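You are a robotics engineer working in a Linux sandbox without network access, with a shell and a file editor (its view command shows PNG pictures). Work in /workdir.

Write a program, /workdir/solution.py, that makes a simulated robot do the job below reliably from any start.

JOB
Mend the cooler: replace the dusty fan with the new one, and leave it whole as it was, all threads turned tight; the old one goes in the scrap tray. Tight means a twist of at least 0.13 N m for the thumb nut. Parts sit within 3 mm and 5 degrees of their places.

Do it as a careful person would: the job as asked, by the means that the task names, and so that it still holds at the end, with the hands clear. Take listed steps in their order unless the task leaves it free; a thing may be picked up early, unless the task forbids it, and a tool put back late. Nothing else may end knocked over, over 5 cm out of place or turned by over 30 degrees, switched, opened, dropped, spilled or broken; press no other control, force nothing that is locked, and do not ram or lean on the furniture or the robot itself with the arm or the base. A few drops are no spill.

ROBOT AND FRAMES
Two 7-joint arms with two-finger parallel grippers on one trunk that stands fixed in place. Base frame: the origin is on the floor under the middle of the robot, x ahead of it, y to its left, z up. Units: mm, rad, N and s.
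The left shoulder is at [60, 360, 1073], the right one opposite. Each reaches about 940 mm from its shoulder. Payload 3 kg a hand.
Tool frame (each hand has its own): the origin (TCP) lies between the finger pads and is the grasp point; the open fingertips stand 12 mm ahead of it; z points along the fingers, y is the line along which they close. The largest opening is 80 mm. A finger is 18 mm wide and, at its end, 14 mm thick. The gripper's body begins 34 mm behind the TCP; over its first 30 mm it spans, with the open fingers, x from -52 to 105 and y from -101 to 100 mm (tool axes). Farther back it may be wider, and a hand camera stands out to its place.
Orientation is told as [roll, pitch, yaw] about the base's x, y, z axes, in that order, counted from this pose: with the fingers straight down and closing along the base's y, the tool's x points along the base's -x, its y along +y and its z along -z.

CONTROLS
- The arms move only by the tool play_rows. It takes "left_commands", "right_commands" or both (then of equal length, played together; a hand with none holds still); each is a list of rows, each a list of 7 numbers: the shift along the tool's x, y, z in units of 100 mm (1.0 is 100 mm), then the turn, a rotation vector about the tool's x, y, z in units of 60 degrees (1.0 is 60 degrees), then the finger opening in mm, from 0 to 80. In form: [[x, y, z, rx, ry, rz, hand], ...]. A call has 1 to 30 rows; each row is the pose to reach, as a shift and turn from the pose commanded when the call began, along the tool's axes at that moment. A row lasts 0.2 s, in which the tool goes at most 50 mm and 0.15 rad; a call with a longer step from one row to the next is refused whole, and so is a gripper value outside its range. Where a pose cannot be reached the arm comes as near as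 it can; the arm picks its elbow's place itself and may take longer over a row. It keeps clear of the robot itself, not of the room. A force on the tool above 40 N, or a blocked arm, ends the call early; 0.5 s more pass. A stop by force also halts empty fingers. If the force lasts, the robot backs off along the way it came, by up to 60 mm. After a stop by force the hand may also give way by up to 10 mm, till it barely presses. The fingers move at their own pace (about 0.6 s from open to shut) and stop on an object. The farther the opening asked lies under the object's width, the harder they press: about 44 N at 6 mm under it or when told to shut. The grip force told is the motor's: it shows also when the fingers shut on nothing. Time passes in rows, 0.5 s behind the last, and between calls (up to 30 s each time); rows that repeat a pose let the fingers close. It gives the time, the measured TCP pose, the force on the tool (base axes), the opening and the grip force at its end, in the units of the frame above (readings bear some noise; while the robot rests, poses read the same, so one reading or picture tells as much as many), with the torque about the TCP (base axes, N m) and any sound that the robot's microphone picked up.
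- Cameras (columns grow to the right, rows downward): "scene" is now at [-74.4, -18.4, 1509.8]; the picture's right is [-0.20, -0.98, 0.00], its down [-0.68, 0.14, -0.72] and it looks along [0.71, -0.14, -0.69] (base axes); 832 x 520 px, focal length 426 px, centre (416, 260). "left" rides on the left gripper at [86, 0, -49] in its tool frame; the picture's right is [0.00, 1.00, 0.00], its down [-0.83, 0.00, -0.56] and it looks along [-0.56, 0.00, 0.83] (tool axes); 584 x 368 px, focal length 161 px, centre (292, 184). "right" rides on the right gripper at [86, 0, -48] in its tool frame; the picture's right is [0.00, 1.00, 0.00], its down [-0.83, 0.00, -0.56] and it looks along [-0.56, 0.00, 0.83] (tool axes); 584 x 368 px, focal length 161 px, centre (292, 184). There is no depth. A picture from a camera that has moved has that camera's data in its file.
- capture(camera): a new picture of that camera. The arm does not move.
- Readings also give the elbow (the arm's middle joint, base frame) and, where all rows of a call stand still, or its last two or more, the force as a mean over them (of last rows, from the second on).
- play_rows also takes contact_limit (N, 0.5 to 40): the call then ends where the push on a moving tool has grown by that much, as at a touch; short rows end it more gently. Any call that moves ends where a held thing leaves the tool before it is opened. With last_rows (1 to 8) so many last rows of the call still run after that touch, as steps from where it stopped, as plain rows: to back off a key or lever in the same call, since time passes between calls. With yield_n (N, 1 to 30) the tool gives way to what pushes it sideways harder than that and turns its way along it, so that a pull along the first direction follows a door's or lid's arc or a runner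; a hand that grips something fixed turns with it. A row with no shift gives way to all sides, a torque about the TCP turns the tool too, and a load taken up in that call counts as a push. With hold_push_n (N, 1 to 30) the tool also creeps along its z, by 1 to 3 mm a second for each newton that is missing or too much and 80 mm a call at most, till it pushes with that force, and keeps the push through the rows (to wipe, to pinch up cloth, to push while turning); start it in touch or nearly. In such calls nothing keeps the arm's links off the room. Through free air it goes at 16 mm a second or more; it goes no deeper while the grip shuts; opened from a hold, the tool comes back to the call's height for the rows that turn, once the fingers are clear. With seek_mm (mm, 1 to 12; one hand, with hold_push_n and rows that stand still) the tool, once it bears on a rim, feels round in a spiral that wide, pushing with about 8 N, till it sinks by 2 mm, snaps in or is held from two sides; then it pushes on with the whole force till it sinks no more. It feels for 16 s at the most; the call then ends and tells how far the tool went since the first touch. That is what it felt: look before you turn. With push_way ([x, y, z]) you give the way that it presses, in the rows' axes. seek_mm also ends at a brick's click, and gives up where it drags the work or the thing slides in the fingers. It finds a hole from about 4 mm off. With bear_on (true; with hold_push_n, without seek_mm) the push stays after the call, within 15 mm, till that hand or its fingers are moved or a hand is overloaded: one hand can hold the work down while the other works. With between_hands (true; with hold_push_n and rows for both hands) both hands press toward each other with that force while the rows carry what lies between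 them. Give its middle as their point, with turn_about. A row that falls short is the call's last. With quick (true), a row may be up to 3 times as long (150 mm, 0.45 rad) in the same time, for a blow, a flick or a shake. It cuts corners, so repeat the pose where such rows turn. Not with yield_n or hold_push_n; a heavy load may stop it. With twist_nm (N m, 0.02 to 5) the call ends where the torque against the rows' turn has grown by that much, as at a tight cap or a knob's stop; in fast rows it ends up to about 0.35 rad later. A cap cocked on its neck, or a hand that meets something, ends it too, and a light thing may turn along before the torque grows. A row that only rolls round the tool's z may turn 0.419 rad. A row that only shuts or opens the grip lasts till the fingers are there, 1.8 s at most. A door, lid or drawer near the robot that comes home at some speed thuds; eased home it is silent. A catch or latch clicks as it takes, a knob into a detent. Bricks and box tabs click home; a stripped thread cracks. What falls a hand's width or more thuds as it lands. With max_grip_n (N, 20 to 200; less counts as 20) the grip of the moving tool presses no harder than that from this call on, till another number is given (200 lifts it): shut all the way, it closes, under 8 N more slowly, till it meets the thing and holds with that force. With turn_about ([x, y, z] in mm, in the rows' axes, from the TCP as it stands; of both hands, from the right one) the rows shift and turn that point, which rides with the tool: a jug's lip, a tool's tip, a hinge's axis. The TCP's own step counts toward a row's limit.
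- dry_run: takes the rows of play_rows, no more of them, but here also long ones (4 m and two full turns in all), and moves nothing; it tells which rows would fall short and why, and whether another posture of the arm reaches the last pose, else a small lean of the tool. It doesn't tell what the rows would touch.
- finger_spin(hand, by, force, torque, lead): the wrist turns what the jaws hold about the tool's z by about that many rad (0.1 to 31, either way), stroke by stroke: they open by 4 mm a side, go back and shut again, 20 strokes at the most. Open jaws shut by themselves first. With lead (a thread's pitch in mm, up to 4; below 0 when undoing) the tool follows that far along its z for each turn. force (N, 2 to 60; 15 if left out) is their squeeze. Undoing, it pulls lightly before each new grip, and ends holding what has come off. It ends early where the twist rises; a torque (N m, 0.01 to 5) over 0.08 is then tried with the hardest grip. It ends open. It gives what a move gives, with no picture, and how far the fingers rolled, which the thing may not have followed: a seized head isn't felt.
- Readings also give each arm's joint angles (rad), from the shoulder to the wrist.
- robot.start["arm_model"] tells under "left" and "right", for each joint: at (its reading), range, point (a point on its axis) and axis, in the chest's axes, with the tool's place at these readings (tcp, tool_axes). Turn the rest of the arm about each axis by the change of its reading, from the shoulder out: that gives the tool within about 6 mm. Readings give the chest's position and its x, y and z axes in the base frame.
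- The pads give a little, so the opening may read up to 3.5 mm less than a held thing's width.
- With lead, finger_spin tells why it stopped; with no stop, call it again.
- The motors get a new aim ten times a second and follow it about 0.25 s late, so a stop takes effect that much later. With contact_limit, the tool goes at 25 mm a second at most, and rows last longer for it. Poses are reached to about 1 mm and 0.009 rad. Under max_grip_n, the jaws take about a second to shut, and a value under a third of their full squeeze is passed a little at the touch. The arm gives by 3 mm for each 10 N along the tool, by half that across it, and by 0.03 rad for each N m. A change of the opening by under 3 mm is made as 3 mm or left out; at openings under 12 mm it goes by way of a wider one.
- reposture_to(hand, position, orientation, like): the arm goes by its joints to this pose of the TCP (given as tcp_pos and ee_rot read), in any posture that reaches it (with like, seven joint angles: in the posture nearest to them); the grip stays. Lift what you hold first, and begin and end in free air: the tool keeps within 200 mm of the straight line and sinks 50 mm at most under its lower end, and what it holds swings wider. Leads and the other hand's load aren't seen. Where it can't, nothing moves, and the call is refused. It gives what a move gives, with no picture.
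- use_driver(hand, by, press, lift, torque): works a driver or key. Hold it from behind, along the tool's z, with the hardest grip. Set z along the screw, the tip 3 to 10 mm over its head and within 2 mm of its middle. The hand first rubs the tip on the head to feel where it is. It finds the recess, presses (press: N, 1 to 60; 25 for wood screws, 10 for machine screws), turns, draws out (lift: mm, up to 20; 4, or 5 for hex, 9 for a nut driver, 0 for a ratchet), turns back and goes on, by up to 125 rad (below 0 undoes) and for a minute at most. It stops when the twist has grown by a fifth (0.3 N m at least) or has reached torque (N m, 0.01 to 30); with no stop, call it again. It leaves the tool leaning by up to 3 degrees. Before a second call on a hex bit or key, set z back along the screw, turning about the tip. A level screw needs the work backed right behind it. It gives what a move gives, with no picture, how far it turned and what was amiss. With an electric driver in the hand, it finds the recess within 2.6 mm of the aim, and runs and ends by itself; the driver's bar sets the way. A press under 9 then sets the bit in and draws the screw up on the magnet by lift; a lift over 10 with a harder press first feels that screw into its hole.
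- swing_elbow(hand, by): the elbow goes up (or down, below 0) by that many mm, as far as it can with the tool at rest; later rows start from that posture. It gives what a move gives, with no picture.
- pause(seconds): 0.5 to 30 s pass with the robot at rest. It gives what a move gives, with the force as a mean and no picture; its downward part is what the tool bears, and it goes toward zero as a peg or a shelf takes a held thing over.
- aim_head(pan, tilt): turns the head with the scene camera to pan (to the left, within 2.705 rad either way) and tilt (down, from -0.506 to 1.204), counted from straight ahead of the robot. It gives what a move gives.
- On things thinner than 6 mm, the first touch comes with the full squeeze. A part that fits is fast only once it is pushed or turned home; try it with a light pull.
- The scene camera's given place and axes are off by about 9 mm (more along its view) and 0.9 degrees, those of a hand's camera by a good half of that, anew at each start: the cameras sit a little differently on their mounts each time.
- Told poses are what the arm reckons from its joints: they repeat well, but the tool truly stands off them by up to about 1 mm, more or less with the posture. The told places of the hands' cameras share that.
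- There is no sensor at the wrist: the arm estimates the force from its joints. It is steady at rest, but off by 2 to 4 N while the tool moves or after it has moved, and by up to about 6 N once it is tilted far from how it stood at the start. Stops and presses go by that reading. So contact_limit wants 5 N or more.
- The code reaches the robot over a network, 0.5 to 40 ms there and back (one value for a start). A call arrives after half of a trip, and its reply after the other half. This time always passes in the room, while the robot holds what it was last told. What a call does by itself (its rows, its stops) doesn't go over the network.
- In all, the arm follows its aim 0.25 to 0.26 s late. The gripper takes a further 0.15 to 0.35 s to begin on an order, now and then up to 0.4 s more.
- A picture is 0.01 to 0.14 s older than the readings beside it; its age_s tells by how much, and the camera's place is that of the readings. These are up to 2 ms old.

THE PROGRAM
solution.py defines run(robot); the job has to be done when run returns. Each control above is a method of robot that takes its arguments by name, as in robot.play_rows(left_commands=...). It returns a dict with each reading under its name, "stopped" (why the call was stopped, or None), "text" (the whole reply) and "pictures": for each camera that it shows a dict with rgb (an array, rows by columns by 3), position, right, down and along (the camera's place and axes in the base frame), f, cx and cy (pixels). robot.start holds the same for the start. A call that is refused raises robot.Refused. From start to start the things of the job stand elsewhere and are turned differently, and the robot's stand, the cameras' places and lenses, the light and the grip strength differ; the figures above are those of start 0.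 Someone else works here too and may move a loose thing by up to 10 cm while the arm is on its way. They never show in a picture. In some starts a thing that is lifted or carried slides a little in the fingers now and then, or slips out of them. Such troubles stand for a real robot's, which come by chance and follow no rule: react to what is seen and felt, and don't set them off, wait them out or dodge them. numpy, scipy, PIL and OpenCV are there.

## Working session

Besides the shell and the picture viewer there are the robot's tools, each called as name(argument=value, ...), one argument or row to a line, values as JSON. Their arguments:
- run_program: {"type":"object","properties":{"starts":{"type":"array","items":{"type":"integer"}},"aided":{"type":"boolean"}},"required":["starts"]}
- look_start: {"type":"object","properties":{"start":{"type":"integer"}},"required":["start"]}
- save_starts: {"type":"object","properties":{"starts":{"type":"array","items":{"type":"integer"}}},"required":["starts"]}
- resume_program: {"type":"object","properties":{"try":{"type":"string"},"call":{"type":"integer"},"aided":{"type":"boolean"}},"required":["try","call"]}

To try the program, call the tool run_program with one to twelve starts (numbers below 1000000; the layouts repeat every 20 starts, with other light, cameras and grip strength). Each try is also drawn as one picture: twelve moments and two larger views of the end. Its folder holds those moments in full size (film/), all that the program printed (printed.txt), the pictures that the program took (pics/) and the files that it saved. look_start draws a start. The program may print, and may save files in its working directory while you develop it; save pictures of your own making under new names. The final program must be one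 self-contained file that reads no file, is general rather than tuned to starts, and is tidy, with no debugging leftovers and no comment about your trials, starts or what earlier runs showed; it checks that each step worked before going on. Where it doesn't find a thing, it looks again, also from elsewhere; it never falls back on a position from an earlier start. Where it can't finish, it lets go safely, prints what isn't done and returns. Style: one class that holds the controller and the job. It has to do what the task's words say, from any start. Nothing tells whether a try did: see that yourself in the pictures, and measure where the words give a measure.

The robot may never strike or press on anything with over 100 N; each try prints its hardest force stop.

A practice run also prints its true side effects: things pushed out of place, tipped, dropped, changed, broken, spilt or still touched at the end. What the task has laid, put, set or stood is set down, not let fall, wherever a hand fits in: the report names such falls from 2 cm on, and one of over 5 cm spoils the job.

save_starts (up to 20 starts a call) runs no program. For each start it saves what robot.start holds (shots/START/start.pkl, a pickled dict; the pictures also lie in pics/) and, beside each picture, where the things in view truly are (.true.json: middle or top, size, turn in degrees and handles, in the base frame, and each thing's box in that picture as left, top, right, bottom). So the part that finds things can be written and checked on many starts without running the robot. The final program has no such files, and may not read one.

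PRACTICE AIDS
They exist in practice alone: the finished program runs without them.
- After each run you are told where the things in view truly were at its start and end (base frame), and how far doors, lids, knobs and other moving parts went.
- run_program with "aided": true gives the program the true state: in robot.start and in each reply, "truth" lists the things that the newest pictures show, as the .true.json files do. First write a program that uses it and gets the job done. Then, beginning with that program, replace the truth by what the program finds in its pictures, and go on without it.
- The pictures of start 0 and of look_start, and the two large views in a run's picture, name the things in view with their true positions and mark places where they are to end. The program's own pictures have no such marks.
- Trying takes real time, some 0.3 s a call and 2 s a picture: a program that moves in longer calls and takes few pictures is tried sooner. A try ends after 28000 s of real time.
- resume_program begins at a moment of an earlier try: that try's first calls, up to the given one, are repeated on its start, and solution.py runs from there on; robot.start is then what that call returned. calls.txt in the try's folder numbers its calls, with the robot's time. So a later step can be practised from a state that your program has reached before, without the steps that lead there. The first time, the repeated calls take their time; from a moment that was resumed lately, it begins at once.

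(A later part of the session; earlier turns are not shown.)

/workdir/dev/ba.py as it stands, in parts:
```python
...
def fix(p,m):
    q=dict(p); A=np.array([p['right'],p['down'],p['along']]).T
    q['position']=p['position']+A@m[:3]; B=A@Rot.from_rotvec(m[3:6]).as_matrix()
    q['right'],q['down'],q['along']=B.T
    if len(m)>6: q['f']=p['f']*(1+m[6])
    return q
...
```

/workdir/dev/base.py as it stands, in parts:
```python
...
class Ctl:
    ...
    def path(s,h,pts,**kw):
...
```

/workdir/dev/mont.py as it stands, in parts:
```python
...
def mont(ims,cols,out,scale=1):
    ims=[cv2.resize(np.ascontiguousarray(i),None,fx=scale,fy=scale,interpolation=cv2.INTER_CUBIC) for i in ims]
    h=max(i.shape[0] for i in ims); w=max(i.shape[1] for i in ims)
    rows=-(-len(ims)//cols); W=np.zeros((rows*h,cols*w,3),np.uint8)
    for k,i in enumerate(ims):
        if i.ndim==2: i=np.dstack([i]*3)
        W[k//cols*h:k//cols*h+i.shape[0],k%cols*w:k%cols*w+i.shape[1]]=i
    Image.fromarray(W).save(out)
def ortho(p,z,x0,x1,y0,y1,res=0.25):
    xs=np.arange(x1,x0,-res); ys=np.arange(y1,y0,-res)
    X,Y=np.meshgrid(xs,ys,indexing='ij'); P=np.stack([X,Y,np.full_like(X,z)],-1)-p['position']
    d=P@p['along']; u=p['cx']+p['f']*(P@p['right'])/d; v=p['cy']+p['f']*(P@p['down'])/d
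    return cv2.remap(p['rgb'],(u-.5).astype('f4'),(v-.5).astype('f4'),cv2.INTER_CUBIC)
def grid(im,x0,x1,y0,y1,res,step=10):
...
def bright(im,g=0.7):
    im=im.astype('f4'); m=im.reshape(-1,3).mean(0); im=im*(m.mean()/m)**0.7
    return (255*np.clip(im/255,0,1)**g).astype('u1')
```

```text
truly, at the end (base frame, mm): new fan middle [583.0, 162.0, 746.0], turned -35.0 degrees; copper heat pipe middle [548.0, -131.0, 762.0], turned -90.0 degrees; clamp bar middle [540.0, -78.0, 777.0], turned -90.0 degrees; thumb nut middle [540.0, -48.0, 781.0], turned -90.0 degrees; thumb nut middle [540.0, -108.0, 781.0], turned -90.0 degrees; dusty fan middle [504.0, -172.0, 760.0], turned -90.0 degrees; scrap tray top [547.0, -345.0, 744.0], turned -90.0 degrees; scrap tray middle [547.0, -345.0, 751.0], turned -90.0 degrees; plug block middle [537.0, 265.0, 750.0], turned -82.0 degrees; rubber foot middle [467.0, 265.0, 746.0], turned -81.0 degrees; battery cover middle [487.0, 345.0, 750.0], turned 2.0 degrees; leaflet middle [758.0, -242.0, 873.0], turned -98.0 degrees; rubber foot middle [407.0, 265.0, 746.0], turned -95.0 degrees
Traceback (most recent call last):
  File "solution.py", line 72, in run
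    c.move('left',[400,350,1080]); c.move(H,[450,-250,1000],Y(0)); snap('scene','over'); snap(H,'over')
    ~~~~~~^^^^^^^^^^^^^^^^^^^^^^^
  File "solution.py", line 27, in move
    return s.path(h,pts+[pts[-1]]*hold,**kw)
           ~~~~~~^^^^^^^^^^^^^^^^^^^^^^^^^^^
  File "solution.py", line 17, in path
    s.last=s.r.play_rows(**{h+'_commands':rows},**kw); s.grip[h]=g; r=np.array(rows[-1])
           ~~~~~~~~~~~~~^^^^^^^^^^^^^^^^^^^^^^^^^^^^^
Refused: 80.1 is not a number from 0 to 80

start 9: the program ran to its end; ended at 76 s after 108 calls; force stops 0; side effects: none; picture: runs/014_start9/film.png
truly, at the start (base frame, mm): new fan middle [566.0, 160.0, 746.0], turned 110.0 degrees; copper heat pipe middle [598.0, -131.0, 762.0], turned -90.0 degrees; clamp bar middle [590.0, -78.0, 777.0], turned -90.0 degrees; thumb nut middle [590.0, -48.0, 781.0], turned -90.0 degrees; thumb nut middle [590.0, -108.0, 781.0], turned -90.0 degrees; dusty fan middle [554.0, -172.0, 760.0], turned -90.0 degrees; scrap tray top [597.0, -345.0, 744.0], turned -90.0 degrees; plug block middle [587.0, 265.0, 750.0], turned -82.0 degrees; rubber foot middle [517.0, 265.0, 746.0], turned -81.0 degrees; battery cover middle [537.0, 345.0, 750.0], turned 2.0 degrees; rubber foot middle [457.0, 265.0, 746.0], turned -95.0 degrees; scrap tray middle [597.0, -345.0, 751.0], turned -90.0 degrees; leaflet middle [792.0, -128.0, 873.0], turned -86.0 degrees
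truly, at the end (base frame, mm): new fan middle [568.0, 161.0, 746.0], turned 110.0 degrees; copper heat pipe middle [598.0, -131.0, 762.0], turned -90.0 degrees; clamp bar middle [590.0, -78.0, 777.0], turned -90.0 degrees; thumb nut middle [590.0, -48.0, 781.0], turned -90.0 degrees; thumb nut middle [590.0, -108.0, 781.0], turned -90.0 degrees; dusty fan middle [554.0, -172.0, 760.0], turned -90.0 degrees; scrap tray top [597.0, -345.0, 744.0], turned -90.0 degrees; plug block middle [587.0, 265.0, 750.0], turned -82.0 degrees; rubber foot middle [517.0, 265.0, 746.0], turned -81.0 degrees; rubber foot middle [457.0, 265.0, 746.0], turned -95.0 degrees; battery cover middle [537.0, 345.0, 750.0], turned 2.0 degrees; battery cell middle [445.0, 450.0, 753.0], turned -180.0 degrees; leaflet middle [792.0, -128.0, 873.0], turned -86.0 degrees; protection board middle [492.0, 550.0, 753.0], turned -90.0 degrees; cell holder middle [453.0, 550.0, 745.0], turned -90.0 degrees
el [-8.2 -0.1  8.8] yaw 90 tilt 0 w 53.0 46.8 None
  up55 28.6 rel [-8.2 -0.3  9.1] yaw 90 tilt 0 w 53.0 47.5 None
  m1 29.8 rel [-7.9 -0.7  8.8] yaw 90 tilt 0 w 53.0 47.2 None
  m2 31.0 rel [-7.8 -0.3  8.6] yaw 90 tilt 0 w 53.0 46.9 None
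  m3 32.2 rel [-8.  -0.1  8.8] yaw 90 tilt 0 w 53.0 47.0 None
  back 33.9 rel [-7.4 -0.7  8.8] yaw 90 tilt 0 w 53.0 47.5 None
  low 35.1 rel [-7.6 -0.2  8.9] yaw 90 tilt 0 w 53.0 46.3 None
  set 36.7 rel [-7.3 -0.2  8.8] yaw 90 tilt 0 w 53.0 46.9 None
after {'name': 'new fan', 'centre': [567.0, 160.0, 746.0], 'size': [54.0, 58.0, 12.0], 'yaw': 110.0, 'tilt': 0, 'foot_top_z': [740.0, 752.0]}
hover [567.0, 160.0, 746.0] [567.0, 160.0, 746.0]
down [567.0, 160.0, 746.0] None
  grip 44.4 rel [-8.1  0.1  9.3] yaw 90 tilt 0 w 53.0 47.2 None
  up5 45.2 rel [-7.7  0.2  9.6] yaw 90 tilt 0 w 53.0 47.1 None
  up20 46.0 rel [-7.3 -0.4  9.6] yaw 90 tilt 0 w 53.0 46.9 None
  up55 46.9 rel [-7.1 -0.2  9. ] yaw 90 tilt 0 w 53.0 46.9 None
  m1 48.1 rel [-7.6  0.2  9.7] yaw 90 tilt 0 w 53.0 46.7 None
  m2 49.3 rel [-7.3 -0.5  9.5] yaw 90 tilt 0 w 53.0 47.1 None
  m3 50.5 rel [-7.3  0.   9.6] yaw 90 tilt 0 w 53.0 46.6 None
  back 52.3 rel [-7.7 -0.4  9.1] yaw 90 tilt 0 w 53.0 47.1 None
  low 53.5 rel [-7.6 -0.2  9.3] yaw 90 tilt 0 w 53.0 46.4 None
  set 55.1 rel [-7.4 -0.3  9.4] yaw 90 tilt 0 w 53.0 47.0 None
after {'name': 'new fan', 'centre': [567.0, 160.0, 746.0], 'size': [54.0, 58.0, 12.0], 'yaw': 110.0, 'tilt': 0, 'foot_top_z': [740.0, 752.0]}
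hover [567.0, 160.0, 746.0] [567.0, 160.0, 746.0]
down [567.0, 160.0, 746.0] None
  grip 62.8 rel [-8.4 -0.1  9. ] yaw 90 tilt 0 w 53.0 46.6 None
  up5 63.6 rel [-7.8  0.2  9. ] yaw 90 tilt 0 w 53.0 47.2 None
  up20 64.6 rel [-7.9  0.   9.1] yaw 90 tilt 0 w 53.0 47.0 None
  up55 65.5 rel [-7.9 -0.3  8.4] yaw 90 tilt 0 w 53.0 47.2 None
  m1 66.7 rel [-8.  -0.7  8.9] yaw 90 tilt 0 w 53.0 46.8 None
  m2 67.9 rel [-7.9  0.1  8.6] yaw 90 tilt 0 w 53.0 47.2 None
  m3 69.1 rel [-8.3  0.1  8.6] yaw 90 tilt 0 w 53.0 47.3 None
  back 70.9 rel [-8.1  0.1 11.3] yaw 90 tilt 4 w 53.0 47.2 None
  low 72.1 rel [-8.  -0.1 11.8] yaw 90 tilt 4 w 53.0 46.5 None
  set 73.7 rel [-8.1 -0.4 11.1] yaw 90 tilt 4 w 53.0 46.8 stopped in row 5 (right hand): the force on the tool changed by as much as was asked; the commanded pose now lies on the row's line, as far along as the tool got
after {'name': 'new fan', 'centre': [568.0, 161.0, 746.0], 'size': [54.0, 58.0, 12.0], 'yaw': 110.0, 'tilt': 0, 'foot_top_z': [740.0, 752.0]}

start 10: the program ran to its end; ended at 78 s after 108 calls; force stops 0; side effects: none; picture: runs/014_start10/film.png
truly, at the start (base frame, mm): new fan middle [637.0, -15.0, 746.0], turned 100.0 degrees; copper heat pipe middle [698.0, -231.0, 762.0], turned -90.0 degrees; clamp bar middle [690.0, -178.0, 777.0], turned -90.0 degrees; thumb nut middle [690.0, -148.0, 781.0], turned -90.0 degrees; thumb nut middle [690.0, -208.0, 781.0], turned -90.0 degrees; dusty fan middle [654.0, -272.0, 760.0], turned -90.0 degrees; scrap tray top [697.0, -445.0, 744.0], turned -90.0 degrees; rubber foot middle [557.0, 165.0, 746.0], turned -95.0 degrees; rubber foot middle [617.0, 165.0, 746.0], turned -81.0 degrees; scrap tray middle [697.0, -445.0, 751.0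], turned -90.0 degrees; battery cover middle [637.0, 245.0, 750.0], turned 2.0 degrees; plug block middle [687.0, 165.0, 750.0], turned -82.0 degrees
truly, at the end (base frame, mm): new fan middle [637.0, -16.0, 746.0], turned 100.0 degrees; copper heat pipe middle [698.0, -231.0, 762.0], turned -90.0 degrees; clamp bar middle [690.0, -178.0, 777.0], turned -90.0 degrees; thumb nut middle [690.0, -148.0, 781.0], turned -90.0 degrees; thumb nut middle [690.0, -208.0, 781.0], turned -90.0 degrees; dusty fan middle [654.0, -272.0, 760.0], turned -90.0 degrees; scrap tray top [697.0, -445.0, 744.0], turned -90.0 degrees; rubber foot middle [617.0, 165.0, 746.0], turned -81.0 degrees; plug block middle [687.0, 165.0, 750.0], turned -82.0 degrees; rubber foot middle [557.0, 165.0, 746.0], turned -95.0 degrees; battery cover middle [637.0, 245.0, 750.0], turned 2.0 degrees; leaflet middle [901.0, -200.0, 873.0], turned -81.0 degrees; battery cell middle [545.0, 350.0, 753.0], turned -180.0 degrees; cell holder middle [553.0, 450.0, 745.0], turned -90.0 degrees; protection board middle [592.0, 450.0, 753.0], turned -90.0 degrees; scrap tray middle [697.0, -445.0, 751.0], turned -90.0 degrees
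5.0, 746.0] None
  grip 28.5 rel [-7.3  0.2  9. ] yaw 90 tilt 0 w 52.9 55.6 None
  up5 29.2 rel [-7.1 -0.6  8.5] yaw 90 tilt 0 w 52.9 55.3 None
  up20 30.0 rel [-7.3  0.2  8.8] yaw 90 tilt 0 w 52.9 54.9 None
  up55 30.9 rel [-7.4  0.1  8.8] yaw 90 tilt 0 w 52.9 54.5 None
  m1 32.0 rel [-7.6 -0.7  9.2] yaw 90 tilt 0 w 52.9 55.2 None
  m2 33.1 rel [-6.9 -0.2  8.7] yaw 90 tilt 0 w 52.9 54.7 None
  m3 34.2 rel [-7.2  0.2  8.4] yaw 90 tilt 0 w 52.9 54.9 None
  back 36.0 rel [-6.9 -0.1  9.1] yaw 90 tilt 0 w 52.9 54.4 None
  low 37.1 rel [-7.1 -0.2  9.2] yaw 90 tilt 0 w 52.9 54.9 None
  set 38.8 rel [-7.4  0.1  8.8] yaw 90 tilt 0 w 52.9 55.6 None
after {'name': 'new fan', 'centre': [637.0, -15.0, 746.0], 'size': [54.0, 58.0, 12.0], 'yaw': 100.0, 'tilt': 0, 'foot_top_z': [740.0, 752.0]}
hover [637.0, -15.0, 746.0] [637.0, -15.0, 746.0]
down [637.0, -15.0, 746.0] None
  grip 46.9 rel [-7.1 -0.   8.1] yaw 90 tilt 0 w 52.9 54.7 None
  up5 47.6 rel [-8.1 -0.4  8.5] yaw 90 tilt 0 w 52.9 55.1 None
  up20 48.3 rel [-6.8 -0.5  8.7] yaw 90 tilt 0 w 52.9 55.4 None
  up55 49.2 rel [-7.2  0.2  8.4] yaw 90 tilt 0 w 52.9 55.3 None
  m1 50.4 rel [-7.1 -0.2  8.1] yaw 90 tilt 0 w 52.9 55.3 None
  m2 51.5 rel [-7.2  0.4  8.8] yaw 90 tilt 0 w 52.9 55.0 None
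  m3 52.6 rel [-7.3 -0.2  8.1] yaw 90 tilt 0 w 52.9 55.3 None
  back 54.3 rel [-7.7 -0.   8.7] yaw 90 tilt 0 w 52.9 55.3 None
  low 55.6 rel [-7.4  0.1  8. ] yaw 90 tilt 0 w 52.9 55.1 None
  set 57.4 rel [-7.   0.3  8.4] yaw 90 tilt 0 w 52.9 54.8 None
after {'name': 'new fan', 'centre': [637.0, -15.0, 746.0], 'size': [54.0, 58.0, 12.0], 'yaw': 100.0, 'tilt': 0, 'foot_top_z': [740.0, 752.0]}
hover [637.0, -15.0, 746.0] [637.0, -15.0, 746.0]
down [637.0, -15.0, 746.0] None
  grip 65.0 rel [-7.2 -0.8  8.9] yaw 90 tilt 0 w 52.9 55.4 None
  up5 65.7 rel [-7.9 -0.6  9.2] yaw 90 tilt 0 w 52.9 54.9 None
  up20 66.5 rel [-7.3 -0.4  8.6] yaw 90 tilt 0 w 52.9 55.0 None
  up55 67.4 rel [-7.3 -0.2  8.6] yaw 90 tilt 0 w 52.9 54.6 None
  m1 68.5 rel [-7.4 -0.5  8.7] yaw 90 tilt 0 w 52.9 54.8 None
  m2 69.7 rel [-7.7 -0.   9.1] yaw 90 tilt 0 w 52.9 55.3 None
  m3 70.8 rel [-7.2 -0.4  8.9] yaw 90 tilt 0 w 52.9 55.1 None
  back 72.5 rel [-7.5 -0.2  8.7] yaw 90 tilt 0 w 52.9 55.3 None
  low 73.7 rel [-8.   0.1  9.2] yaw 90 tilt 0 w 52.9 55.1 None
  set 75.4 rel [-7.4  0.3  8.9] yaw 90 tilt 0 w 52.9 55.1 None
after {'name': 'new fan', 'centre': [637.0, -16.0, 746.0], 'size': [54.0, 58.0, 12.0], 'yaw': 100.0, 'tilt': 0, 'foot_top_z': [740.0, 752.0]}

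start 11: the program crashed; ended at 0 s after 3 calls; force stops 0; side effects: none; picture: runs/014_start11/film.png
truly, at the start (base frame, mm): new fan middle [505.0, 151.0, 746.0], turned -31.0 degrees; copper heat pipe middle [598.0, -131.0, 762.0], turned -90.0 degrees; clamp bar middle [590.0, -78.0, 777.0], turned -90.0 degrees; thumb nut middle [590.0, -48.0, 781.0], turned -90.0 degrees; thumb nut middle [590.0, -108.0, 781.0], turned -90.0 degrees; dusty fan middle [554.0, -172.0, 760.0], turned -90.0 degrees; scrap tray top [597.0, -345.0, 744.0], turned -90.0 degrees; scrap tray middle [597.0, -345.0, 751.0], turned -90.0 degrees; rubber foot middle [517.0, 265.0, 746.0], turned -81.0 degrees; plug block middle [587.0, 265.0, 750.0], turned -82.0 degrees; rubber foot middle [457.0, 265.0, 746.0], turned -95.0 degrees; battery cover middle [537.0, 345.0, 750.0], turned 2.0 degrees; leaflet middle [819.0, -84.0, 873.0], turned -99.0 degrees; battery cell middle [445.0, 450.0, 753.0], turned -180.0 degrees
truly, at the end (base frame, mm): new fan middle [505.0, 151.0, 746.0], turned -31.0 degrees; copper heat pipe middle [598.0, -131.0, 762.0], turned -90.0 degrees; clamp bar middle [590.0, -78.0, 777.0], turned -90.0 degrees; thumb nut middle [590.0, -48.0, 781.0], turned -90.0 degrees; thumb nut middle [590.0, -108.0, 781.0], turned -90.0 degrees; dusty fan middle [554.0, -172.0, 760.0], turned -90.0 degrees; scrap tray top [597.0, -345.0, 744.0], turned -90.0 degrees; scrap tray middle [597.0, -345.0, 751.0], turned -90.0 degrees; rubber foot middle [517.0, 265.0, 746.0], turned -81.0 degrees; plug block middle [587.0, 265.0, 750.0], turned -82.0 degrees; rubber foot middle [457.0, 265.0, 746.0], turned -95.0 degrees; battery cover middle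 [537.0, 345.0, 750.0], turned 2.0 degrees; leaflet middle [819.0, -84.0, 873.0], turned -99.0 degrees; battery cell middle [445.0, 450.0, 753.0], turned -180.0 degrees
Traceback (most recent call last):
  File "solution.py", line 72, in run
    c.move('left',[400,350,1080]); c.move(H,[450,-250,1000],Y(0)); snap('scene','over'); snap(H,'over')
    ~~~~~~^^^^^^^^^^^^^^^^^^^^^^^
  File "solution.py", line 27, in move
    return s.path(h,pts+[pts[-1]]*hold,**kw)
           ~~~~~~^^^^^^^^^^^^^^^^^^^^^^^^^^^
  File "solution.py", line 17, in path
    s.last=s.r.play_rows(**{h+'_commands':rows},**kw); s.grip[h]=g; r=np.array(rows[-1])
           ~~~~~~~~~~~~~^^^^^^^^^^^^^^^^^^^^^^^^^^^^^
Refused: 80.2 is not a number from 0 to 80

start 13: the program ran to its end; ended at 79 s after 108 calls; force stops 0; side effects: none; picture: runs/014_start13/film.png
truly, at the start (base frame, mm): new fan middle [580.0, -202.0, 746.0], turned -143.0 degrees; copper heat pipe middle [498.0, -131.0, 762.0], turned -90.0 degrees; clamp bar middle [490.0, -78.0, 777.0], turned -90.0 degrees; thumb nut middle [490.0, -48.0, 781.0], turned -90.0 degrees; thumb nut middle [490.0, -108.0, 781.0], turned -90.0 degrees; dusty fan middle [454.0, -172.0, 760.0], turned -90.0 degrees; scrap tray top [497.0, -345.0, 744.0], turned -90.0 degrees; plug block middle [487.0, 265.0, 750.0], turned -82.0 degrees; scrap tray middle [497.0, -345.0, 751.0], turned -90.0 degrees; rubber foot middle [417.0, 265.0, 746.0], turned -81.0 degrees; battery cover middle [437.0, 345.0, 750.0], turned 2.0 degrees; rubber foot middle [357.0, 265.0, 746.0], turned -95.0 degrees; leaflet middle [755.0, -259.0, 873.0], turned -87.0 degrees
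truly, at the end (base frame, mm): new fan middle [580.0, -201.0, 746.0], turned -143.0 degrees; copper heat pipe middle [498.0, -131.0, 762.0], turned -90.0 degrees; clamp bar middle [490.0, -78.0, 777.0], turned -90.0 degrees; thumb nut middle [490.0, -48.0, 781.0], turned -90.0 degrees; thumb nut middle [490.0, -108.0, 781.0], turned -90.0 degrees; dusty fan middle [454.0, -172.0, 760.0], turned -90.0 degrees; scrap tray top [497.0, -345.0, 744.0], turned -90.0 degrees; leaflet middle [755.0, -259.0, 873.0], turned -87.0 degrees; scrap tray middle [497.0, -345.0, 751.0], turned -90.0 degrees; battery cover middle [437.0, 345.0, 750.0], turned 2.0 degrees; rubber foot middle [417.0, 265.0, 746.0], turned -81.0 degrees; battery cell middle [345.0, 450.0, 753.0], turned -180.0 degrees; rubber foot middle [357.0, 265.0, 746.0], turned -95.0 degrees; plug block middle [487.0, 265.0, 750.0], turned -82.0 degrees; protection board middle [392.0, 550.0, 753.0], turned -90.0 degrees; cell holder middle [353.0, 550.0, 745.0], turned -90.0 degrees
 53.0 46.6 None
  m2 33.0 rel [ 7.8 -0.1  9.7] yaw -90 tilt 0 w 53.0 46.8 None
  m3 34.2 rel [7.8 0.4 9.2] yaw -90 tilt 0 w 53.0 47.1 None
  back 36.0 rel [ 7.8 -0.2  9.1] yaw -90 tilt 0 w 53.0 46.1 None
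  low 37.2 rel [7.5 0.2 9. ] yaw -90 tilt 0 w 53.0 46.5 None
  set 39.3 rel [8.1 0.9 8.9] yaw -90 tilt 0 w 53.0 46.5 stopped in row 6 (right hand): the force on the tool changed by as much as was asked; the commanded pose now lies on the row's line, as far along as the tool got
after {'name': 'new fan', 'centre': [580.0, -201.0, 746.0], 'size': [54.0, 58.0, 12.0], 'yaw': -143.0, 'tilt': 0, 'foot_top_z': [740.0, 752.0]}
hover [580.0, -201.0, 746.0] [580.0, -201.0, 746.0]
down [580.0, -201.0, 746.0] None
  grip 47.0 rel [7.6 0.4 8.7] yaw -90 tilt 0 w 53.0 46.9 None
  up5 47.8 rel [7.6 0.5 9. ] yaw -90 tilt 0 w 53.0 46.9 None
  up20 48.6 rel [ 8.1 -0.1  8.4] yaw -90 tilt 0 w 53.0 46.9 None
  up55 49.6 rel [ 7.4 -0.2  8.9] yaw -90 tilt 0 w 53.0 46.7 None
  m1 50.7 rel [ 7.8 -0.1  8.2] yaw -90 tilt 0 w 53.0 47.0 None
  m2 51.9 rel [ 7.9 -0.5  8.7] yaw -90 tilt 0 w 53.0 46.9 None
  m3 53.1 rel [ 8.2 -0.3  8.7] yaw -90 tilt 0 w 53.0 46.0 None
  back 54.9 rel [ 7.5 -0.1  8.6] yaw -90 tilt 0 w 53.0 47.2 None
  low 56.1 rel [ 7.4 -0.2  9.1] yaw -90 tilt 0 w 53.0 47.0 None
  set 57.7 rel [ 7.8 -0.1  8.4] yaw -90 tilt 0 w 53.0 47.3 None
after {'name': 'new fan', 'centre': [580.0, -201.0, 746.0], 'size': [54.0, 58.0, 12.0], 'yaw': -143.0, 'tilt': 0, 'foot_top_z': [740.0, 752.0]}
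hover [580.0, -201.0, 746.0] [580.0, -201.0, 746.0]
down [580.0, -201.0, 746.0] None
  grip 65.4 rel [7.9 0.4 9.2] yaw -90 tilt 0 w 53.0 47.5 None
  up5 66.2 rel [7.9 0.6 9.5] yaw -90 tilt 0 w 53.0 47.6 None
  up20 67.0 rel [7.8 0.7 8.9] yaw -90 tilt 0 w 53.0 47.2 None
  up55 68.0 rel [ 7.8 -0.7  8.9] yaw -90 tilt 0 w 53.0 46.9 None
  m1 69.2 rel [7.9 0.1 9. ] yaw -90 tilt 0 w 53.0 47.1 None
  m2 70.4 rel [ 8.8 -0.1  9.1] yaw -90 tilt 0 w 53.0 46.7 None
  m3 71.6 rel [ 8.7 -0.3  9.9] yaw -90 tilt 0 w 53.0 46.9 None
  back 73.3 rel [8.  0.2 9.6] yaw -90 tilt 0 w 53.0 46.9 None
  low 74.5 rel [7.6 0.3 8.9] yaw -90 tilt 0 w 53.0 47.7 None
  set 76.4 rel [ 7.7 -0.2  9.3] yaw -90 tilt 0 w 53.0 47.2 stopped in row 5 (right hand): the force on the tool changed by as much as was asked; the commanded pose now lies on the row's line, as far along as the tool got
after {'name': 'new fan', 'centre': [580.0, -201.0, 746.0], 'size': [54.0, 58.0, 12.0], 'yaw': -143.0, 'tilt': 0, 'foot_top_z': [740.0, 752.0]}

start 14: the program ran to its end; ended at 49 s after 64 calls; force stops 0; side effects: none; picture: runs/014_start14/film.png
truly, at the start (base frame, mm): new fan middle [334.0, -219.0, 746.0], turned 15.0 degrees; copper heat pipe middle [498.0, -131.0, 762.0], turned -90.0 degrees; clamp bar middle [490.0, -78.0, 777.0], turned -90.0 degrees; thumb nut middle [490.0, -48.0, 781.0], turned -90.0 degrees; thumb nut middle [490.0, -108.0, 781.0], turned -90.0 degrees; dusty fan middle [454.0, -172.0, 760.0], turned -90.0 degrees; scrap tray top [497.0, -345.0, 744.0], turned -90.0 degrees; scrap tray middle [497.0, -345.0, 751.0], turned -90.0 degrees; leaflet middle [756.0, -68.0, 873.0], turned -94.0 degrees; plug block middle [487.0, 265.0, 750.0], turned -82.0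 degrees; rubber foot middle [417.0, 265.0, 746.0], turned -81.0 degrees; rubber foot middle [357.0, 265.0, 746.0], turned -95.0 degrees; battery cover middle [437.0, 345.0, 750.0], turned 2.0 degrees
truly, at the end (base frame, mm): new fan middle [359.0, -198.0, 746.0], turned 15.0 degrees; copper heat pipe middle [498.0, -131.0, 762.0], turned -90.0 degrees; clamp bar middle [490.0, -78.0, 777.0], turned -90.0 degrees; thumb nut middle [490.0, -48.0, 781.0], turned -90.0 degrees; thumb nut middle [490.0, -108.0, 781.0], turned -90.0 degrees; dusty fan middle [454.0, -172.0, 760.0], turned -90.0 degrees; scrap tray top [497.0, -345.0, 744.0], turned -90.0 degrees; scrap tray middle [497.0, -345.0, 751.0], turned -90.0 degrees; battery cover middle [437.0, 345.0, 750.0], turned 2.0 degrees; rubber foot middle [417.0, 265.0, 746.0], turned -81.0 degrees; battery cell middle [345.0, 450.0, 753.0], turned -180.0 degrees; rubber foot middle [357.0, 265.0, 746.0], turned -95.0 degrees; plug block middle [487.0, 265.0, 750.0], turned -82.0 degrees; protection board middle [392.0, 550.0, 753.0], turned -90.0 degrees; cell holder middle [353.0, 550.0, 745.0], turned -90.0 degrees; leaflet middle [756.0, -68.0, 873.0], turned -94.0 degrees
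off [-50.   0.   0.]
[ 0.  -0.2 -0.2] [0.126, 0.127, 0.375, 2.423, -0.08, 0.6, 0.562]
[-0.1 -0.2  0. ] [0.171, 0.3, 0.314, 2.431, -0.222, 0.431, 0.67]
[ 0.3  0.4 -0.3] [-0.093, 0.328, 0.585, 2.445, -0.429, 0.457, -0.719]
[-0.3  0.6 -0.5] [0.251, 0.452, 0.475, 2.162, -0.649, 1.004, -0.38]
[-0.4 -0.1 -0.7] [-0.386, 0.297, 0.873, 2.59, -0.578, 0.419, -2.142]
[ 0.2 -0.1  0.1] [0.037, 0.215, 0.454, 2.587, -1.751, 0.297, -0.981]
fan [334.0, -219.0, 746.0] 15.0
hover [334.0, -219.0, 746.0] [334.0, -219.0, 746.0]
down [334.0, -219.0, 746.0] None
  grip 26.1 rel [7.  0.6 9.2] yaw -90 tilt 0 w 53.0 42.0 None
  up5 26.9 rel [6.5 0.4 9.3] yaw -90 tilt 0 w 53.0 42.1 None
  up20 27.6 rel [7.4 1.1 9.5] yaw -90 tilt 0 w 53.0 41.6 None
  up55 28.6 rel [7.2 0.3 8.6] yaw -90 tilt 0 w 53.0 41.5 None
  m1 30.3 rel [7.5 0.4 8.7] yaw -90 tilt 0 w 53.0 42.3 None
  m2 31.6 rel [6.7 0.2 9.3] yaw -90 tilt 0 w 53.0 42.0 None
  m3 32.7 rel [7.4 0.2 8.8] yaw -90 tilt 0 w 53.0 41.6 None
  back 34.5 rel [7.5 0.5 8.8] yaw -90 tilt 0 w 53.0 41.8 None
  low 35.7 rel [ 7.4 -0.1  9.1] yaw -90 tilt 0 w 53.0 42.5 None
  set 37.3 rel [ 7.3 -0.1  8.4] yaw -90 tilt 0 w 53.0 42.1 stopped in row 5 (right hand): the force on the tool changed by as much as was asked; the commanded pose now lies on the row's line, as far along as the tool got
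after {'name': 'new fan', 'centre': [359.0, -198.0, 746.0], 'size': [54.0, 58.0, 12.0], 'yaw': 15.0, 'tilt': 0, 'foot_top_z': [740.0, 752.0]}
hover [359.0, -198.0, 746.0] [359.0, -198.0, 746.0]
down [359.0, -198.0, 746.0] stopped in row 7 (right hand): the force on the tool changed by as much as was asked; the commanded pose now lies on the row's line, as far along as the tool got
hover [359.0, -198.0, 746.0] [359.0, -198.0, 746.0]
down [359.0, -198.0, 746.0] stopped in row 7 (right hand): the force on the tool changed by as much as was asked; the commanded pose now lies on the row's line, as far along as the tool got
```

```bash
cd /workdir; python - <<'E'
import sys; sys.path.insert(0,'dev')
from ba import *
ims=[]
for s in (0,3,6,14):
    A=pickle.load(open(f'runs/014_start{s}/shots.pkl','rb'))
    ims+=[A[i]['rgb'] for i in (3,8,10)]
mont(ims,3,'v/a.png')
E
grep -n "m1\|m2\|m3" runs/014_start14/printed.txt | head -3; python - <<'E'
import pickle
A=pickle.load(open('/workdir/runs/014_start14/shots.pkl','rb'))
print([(a['tag'],a['tcp'][0].round().tolist()) for a in A[14:25]])
E
```

```text
15:  m1 30.3 rel [7.5 0.4 8.7] yaw -90 tilt 0 w 53.0 42.3 None
16:  m2 31.6 rel [6.7 0.2 9.3] yaw -90 tilt 0 w 53.0 42.0 None
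17:  m3 32.7 rel [7.4 0.2 8.8] yaw -90 tilt 0 w 53.0 41.6 None
[('grip', [332.0, -212.0, 755.0]), ('up5', [332.0, -213.0, 760.0]), ('up20', [332.0, -212.0, 774.0]), ('up55', [331.0, -212.0, 810.0]), ('m1', [292.0, -242.0, 810.0]), ('m2', [280.0, -251.0, 809.0]), ('m3', [319.0, -292.0, 810.0]), ('back', [360.0, -192.0, 810.0]), ('low', [359.0, -192.0, 762.0]), ('set', [359.0, -191.0, 757.0]), ('after', [359.0, -192.0, 806.0])]
```

View /workdir/v/a.png

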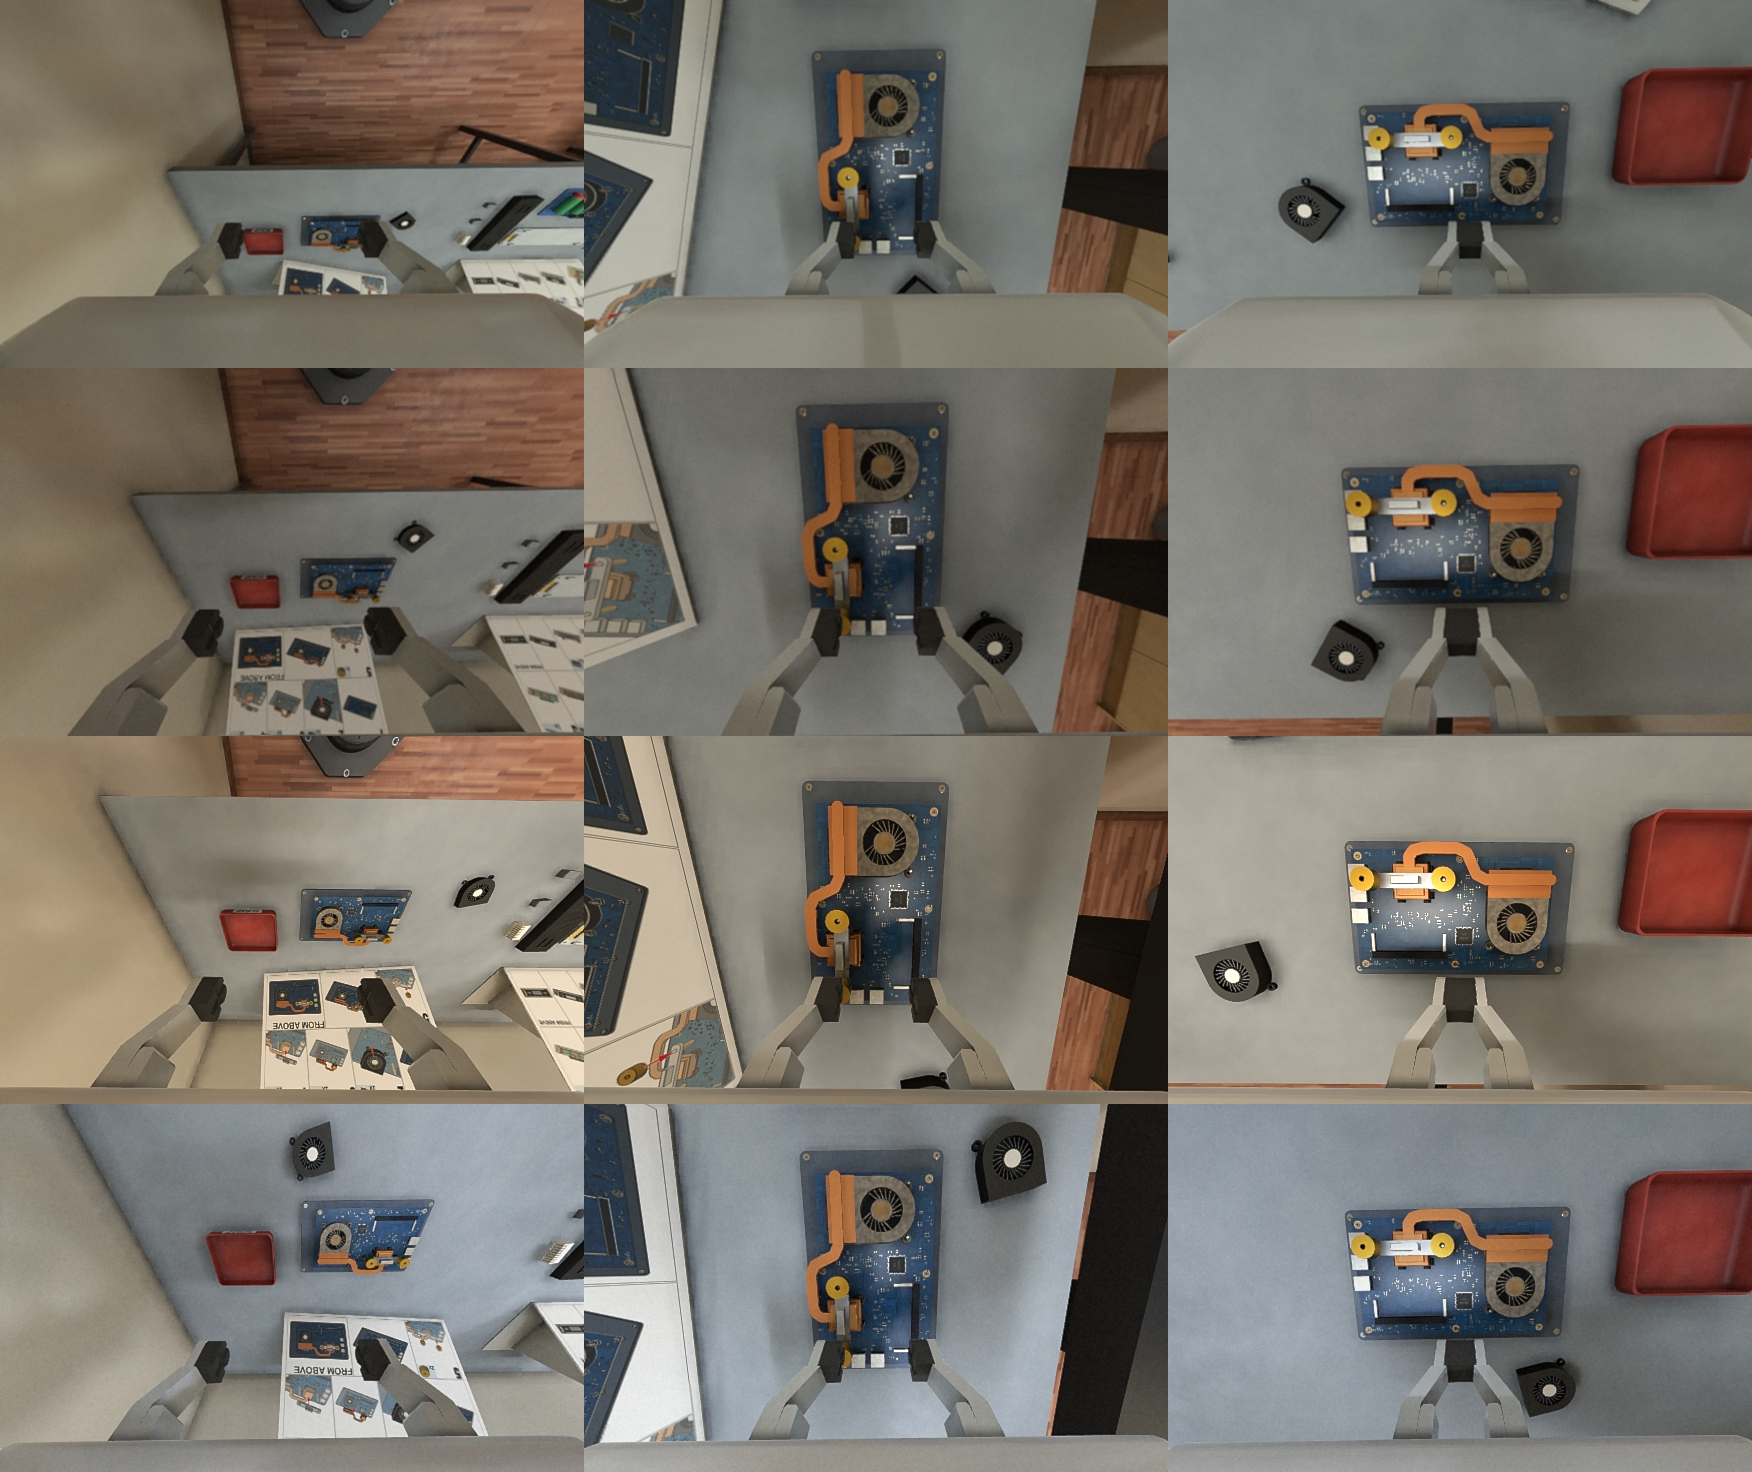

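```bash
cd /workdir; python - <<'E'
import sys; sys.path.insert(0,'dev')
from ba import *
m=np.load('dev/m1.npy')
C=pickle.load(open('runs/009_start1/shots.pkl','rb'))
V=C[16:22]
for v in V: print(v['tcp'][0],v['position'].round(),v['along'].round(2))
b=(435,590,-240,0); res=.15
O=[ortho(fix(v,m),754,*b,res) for v in V]
S=np.array(O,'f4'); S[S.sum(-1)==0]=np.nan
M=np.nan_to_num(np.nanmedian(S,0)).astype('u1')
mont([grid(bright(M),*b,res)],1,'v/a.png')
E
```

```text
[ 559.9 -171.3  814.8] [ 508. -171.  899.] [ 0.09 -0.   -1.  ]
[ 580.2 -100.3  829.4] [ 528. -100.  914.] [ 0.09 -0.   -1.  ]
[ 529.8 -172.6  788.9] [ 444. -172.  838.] [ 0.56 -0.   -0.83]
[ 532.6 -163.2  792.3] [ 447. -161.  843.] [ 0.55 -0.02 -0.84]
[ 519.9 -119.5  809.1] [ 521. -205.  858.] [-0.01  0.56 -0.83]
[ 499.8 -170.5  790.1] [ 500. -257.  839.] [-0.01  0.56 -0.83]
```

View /workdir/v/a.png

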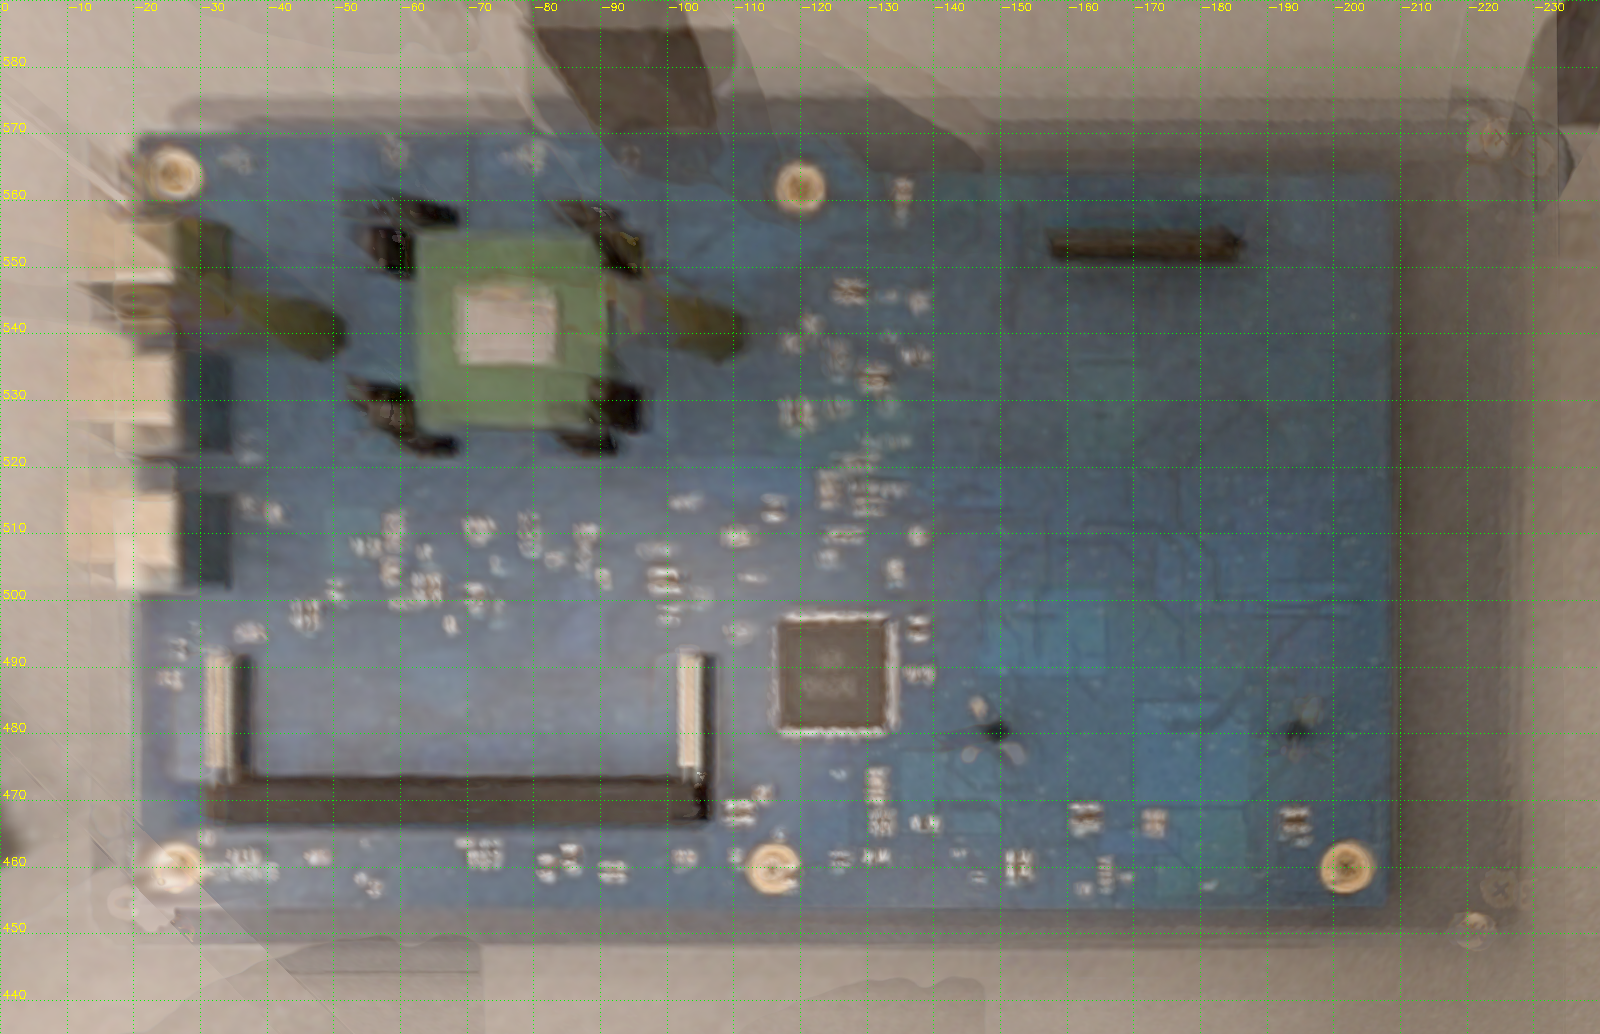

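```bash
cd /workdir; python - <<'E'
import sys; sys.path.insert(0,'dev')
from ba import *
B=pickle.load(open('runs/008_start1/shots.pkl','rb')); C=pickle.load(open('runs/009_start1/shots.pkl','rb')); D=pickle.load(open('runs/010_start1/shots.pkl','rb'))
g=lambda L,t:[s for s in L if s['tag']==t][0]
V=[g(B,'bargrip'),g(B,'barpark'),g(D,'bargrip'),g(B,'nutgrip'),g(B,'nutpark'),g(D,'nutgrip'),g(C,'pipegrip'),g(C,'pipepark'),g(D,'pipegrip'),g(C,'fangrip'),g(D,'newgrip'),g(D,'new')]
mont([v['rgb'][110:330,182:402] if i<6 else v['rgb'][60:330,157:427] for i,v in enumerate(V)],3,'v/a.png',2)
E
```

```text
(no output)
```

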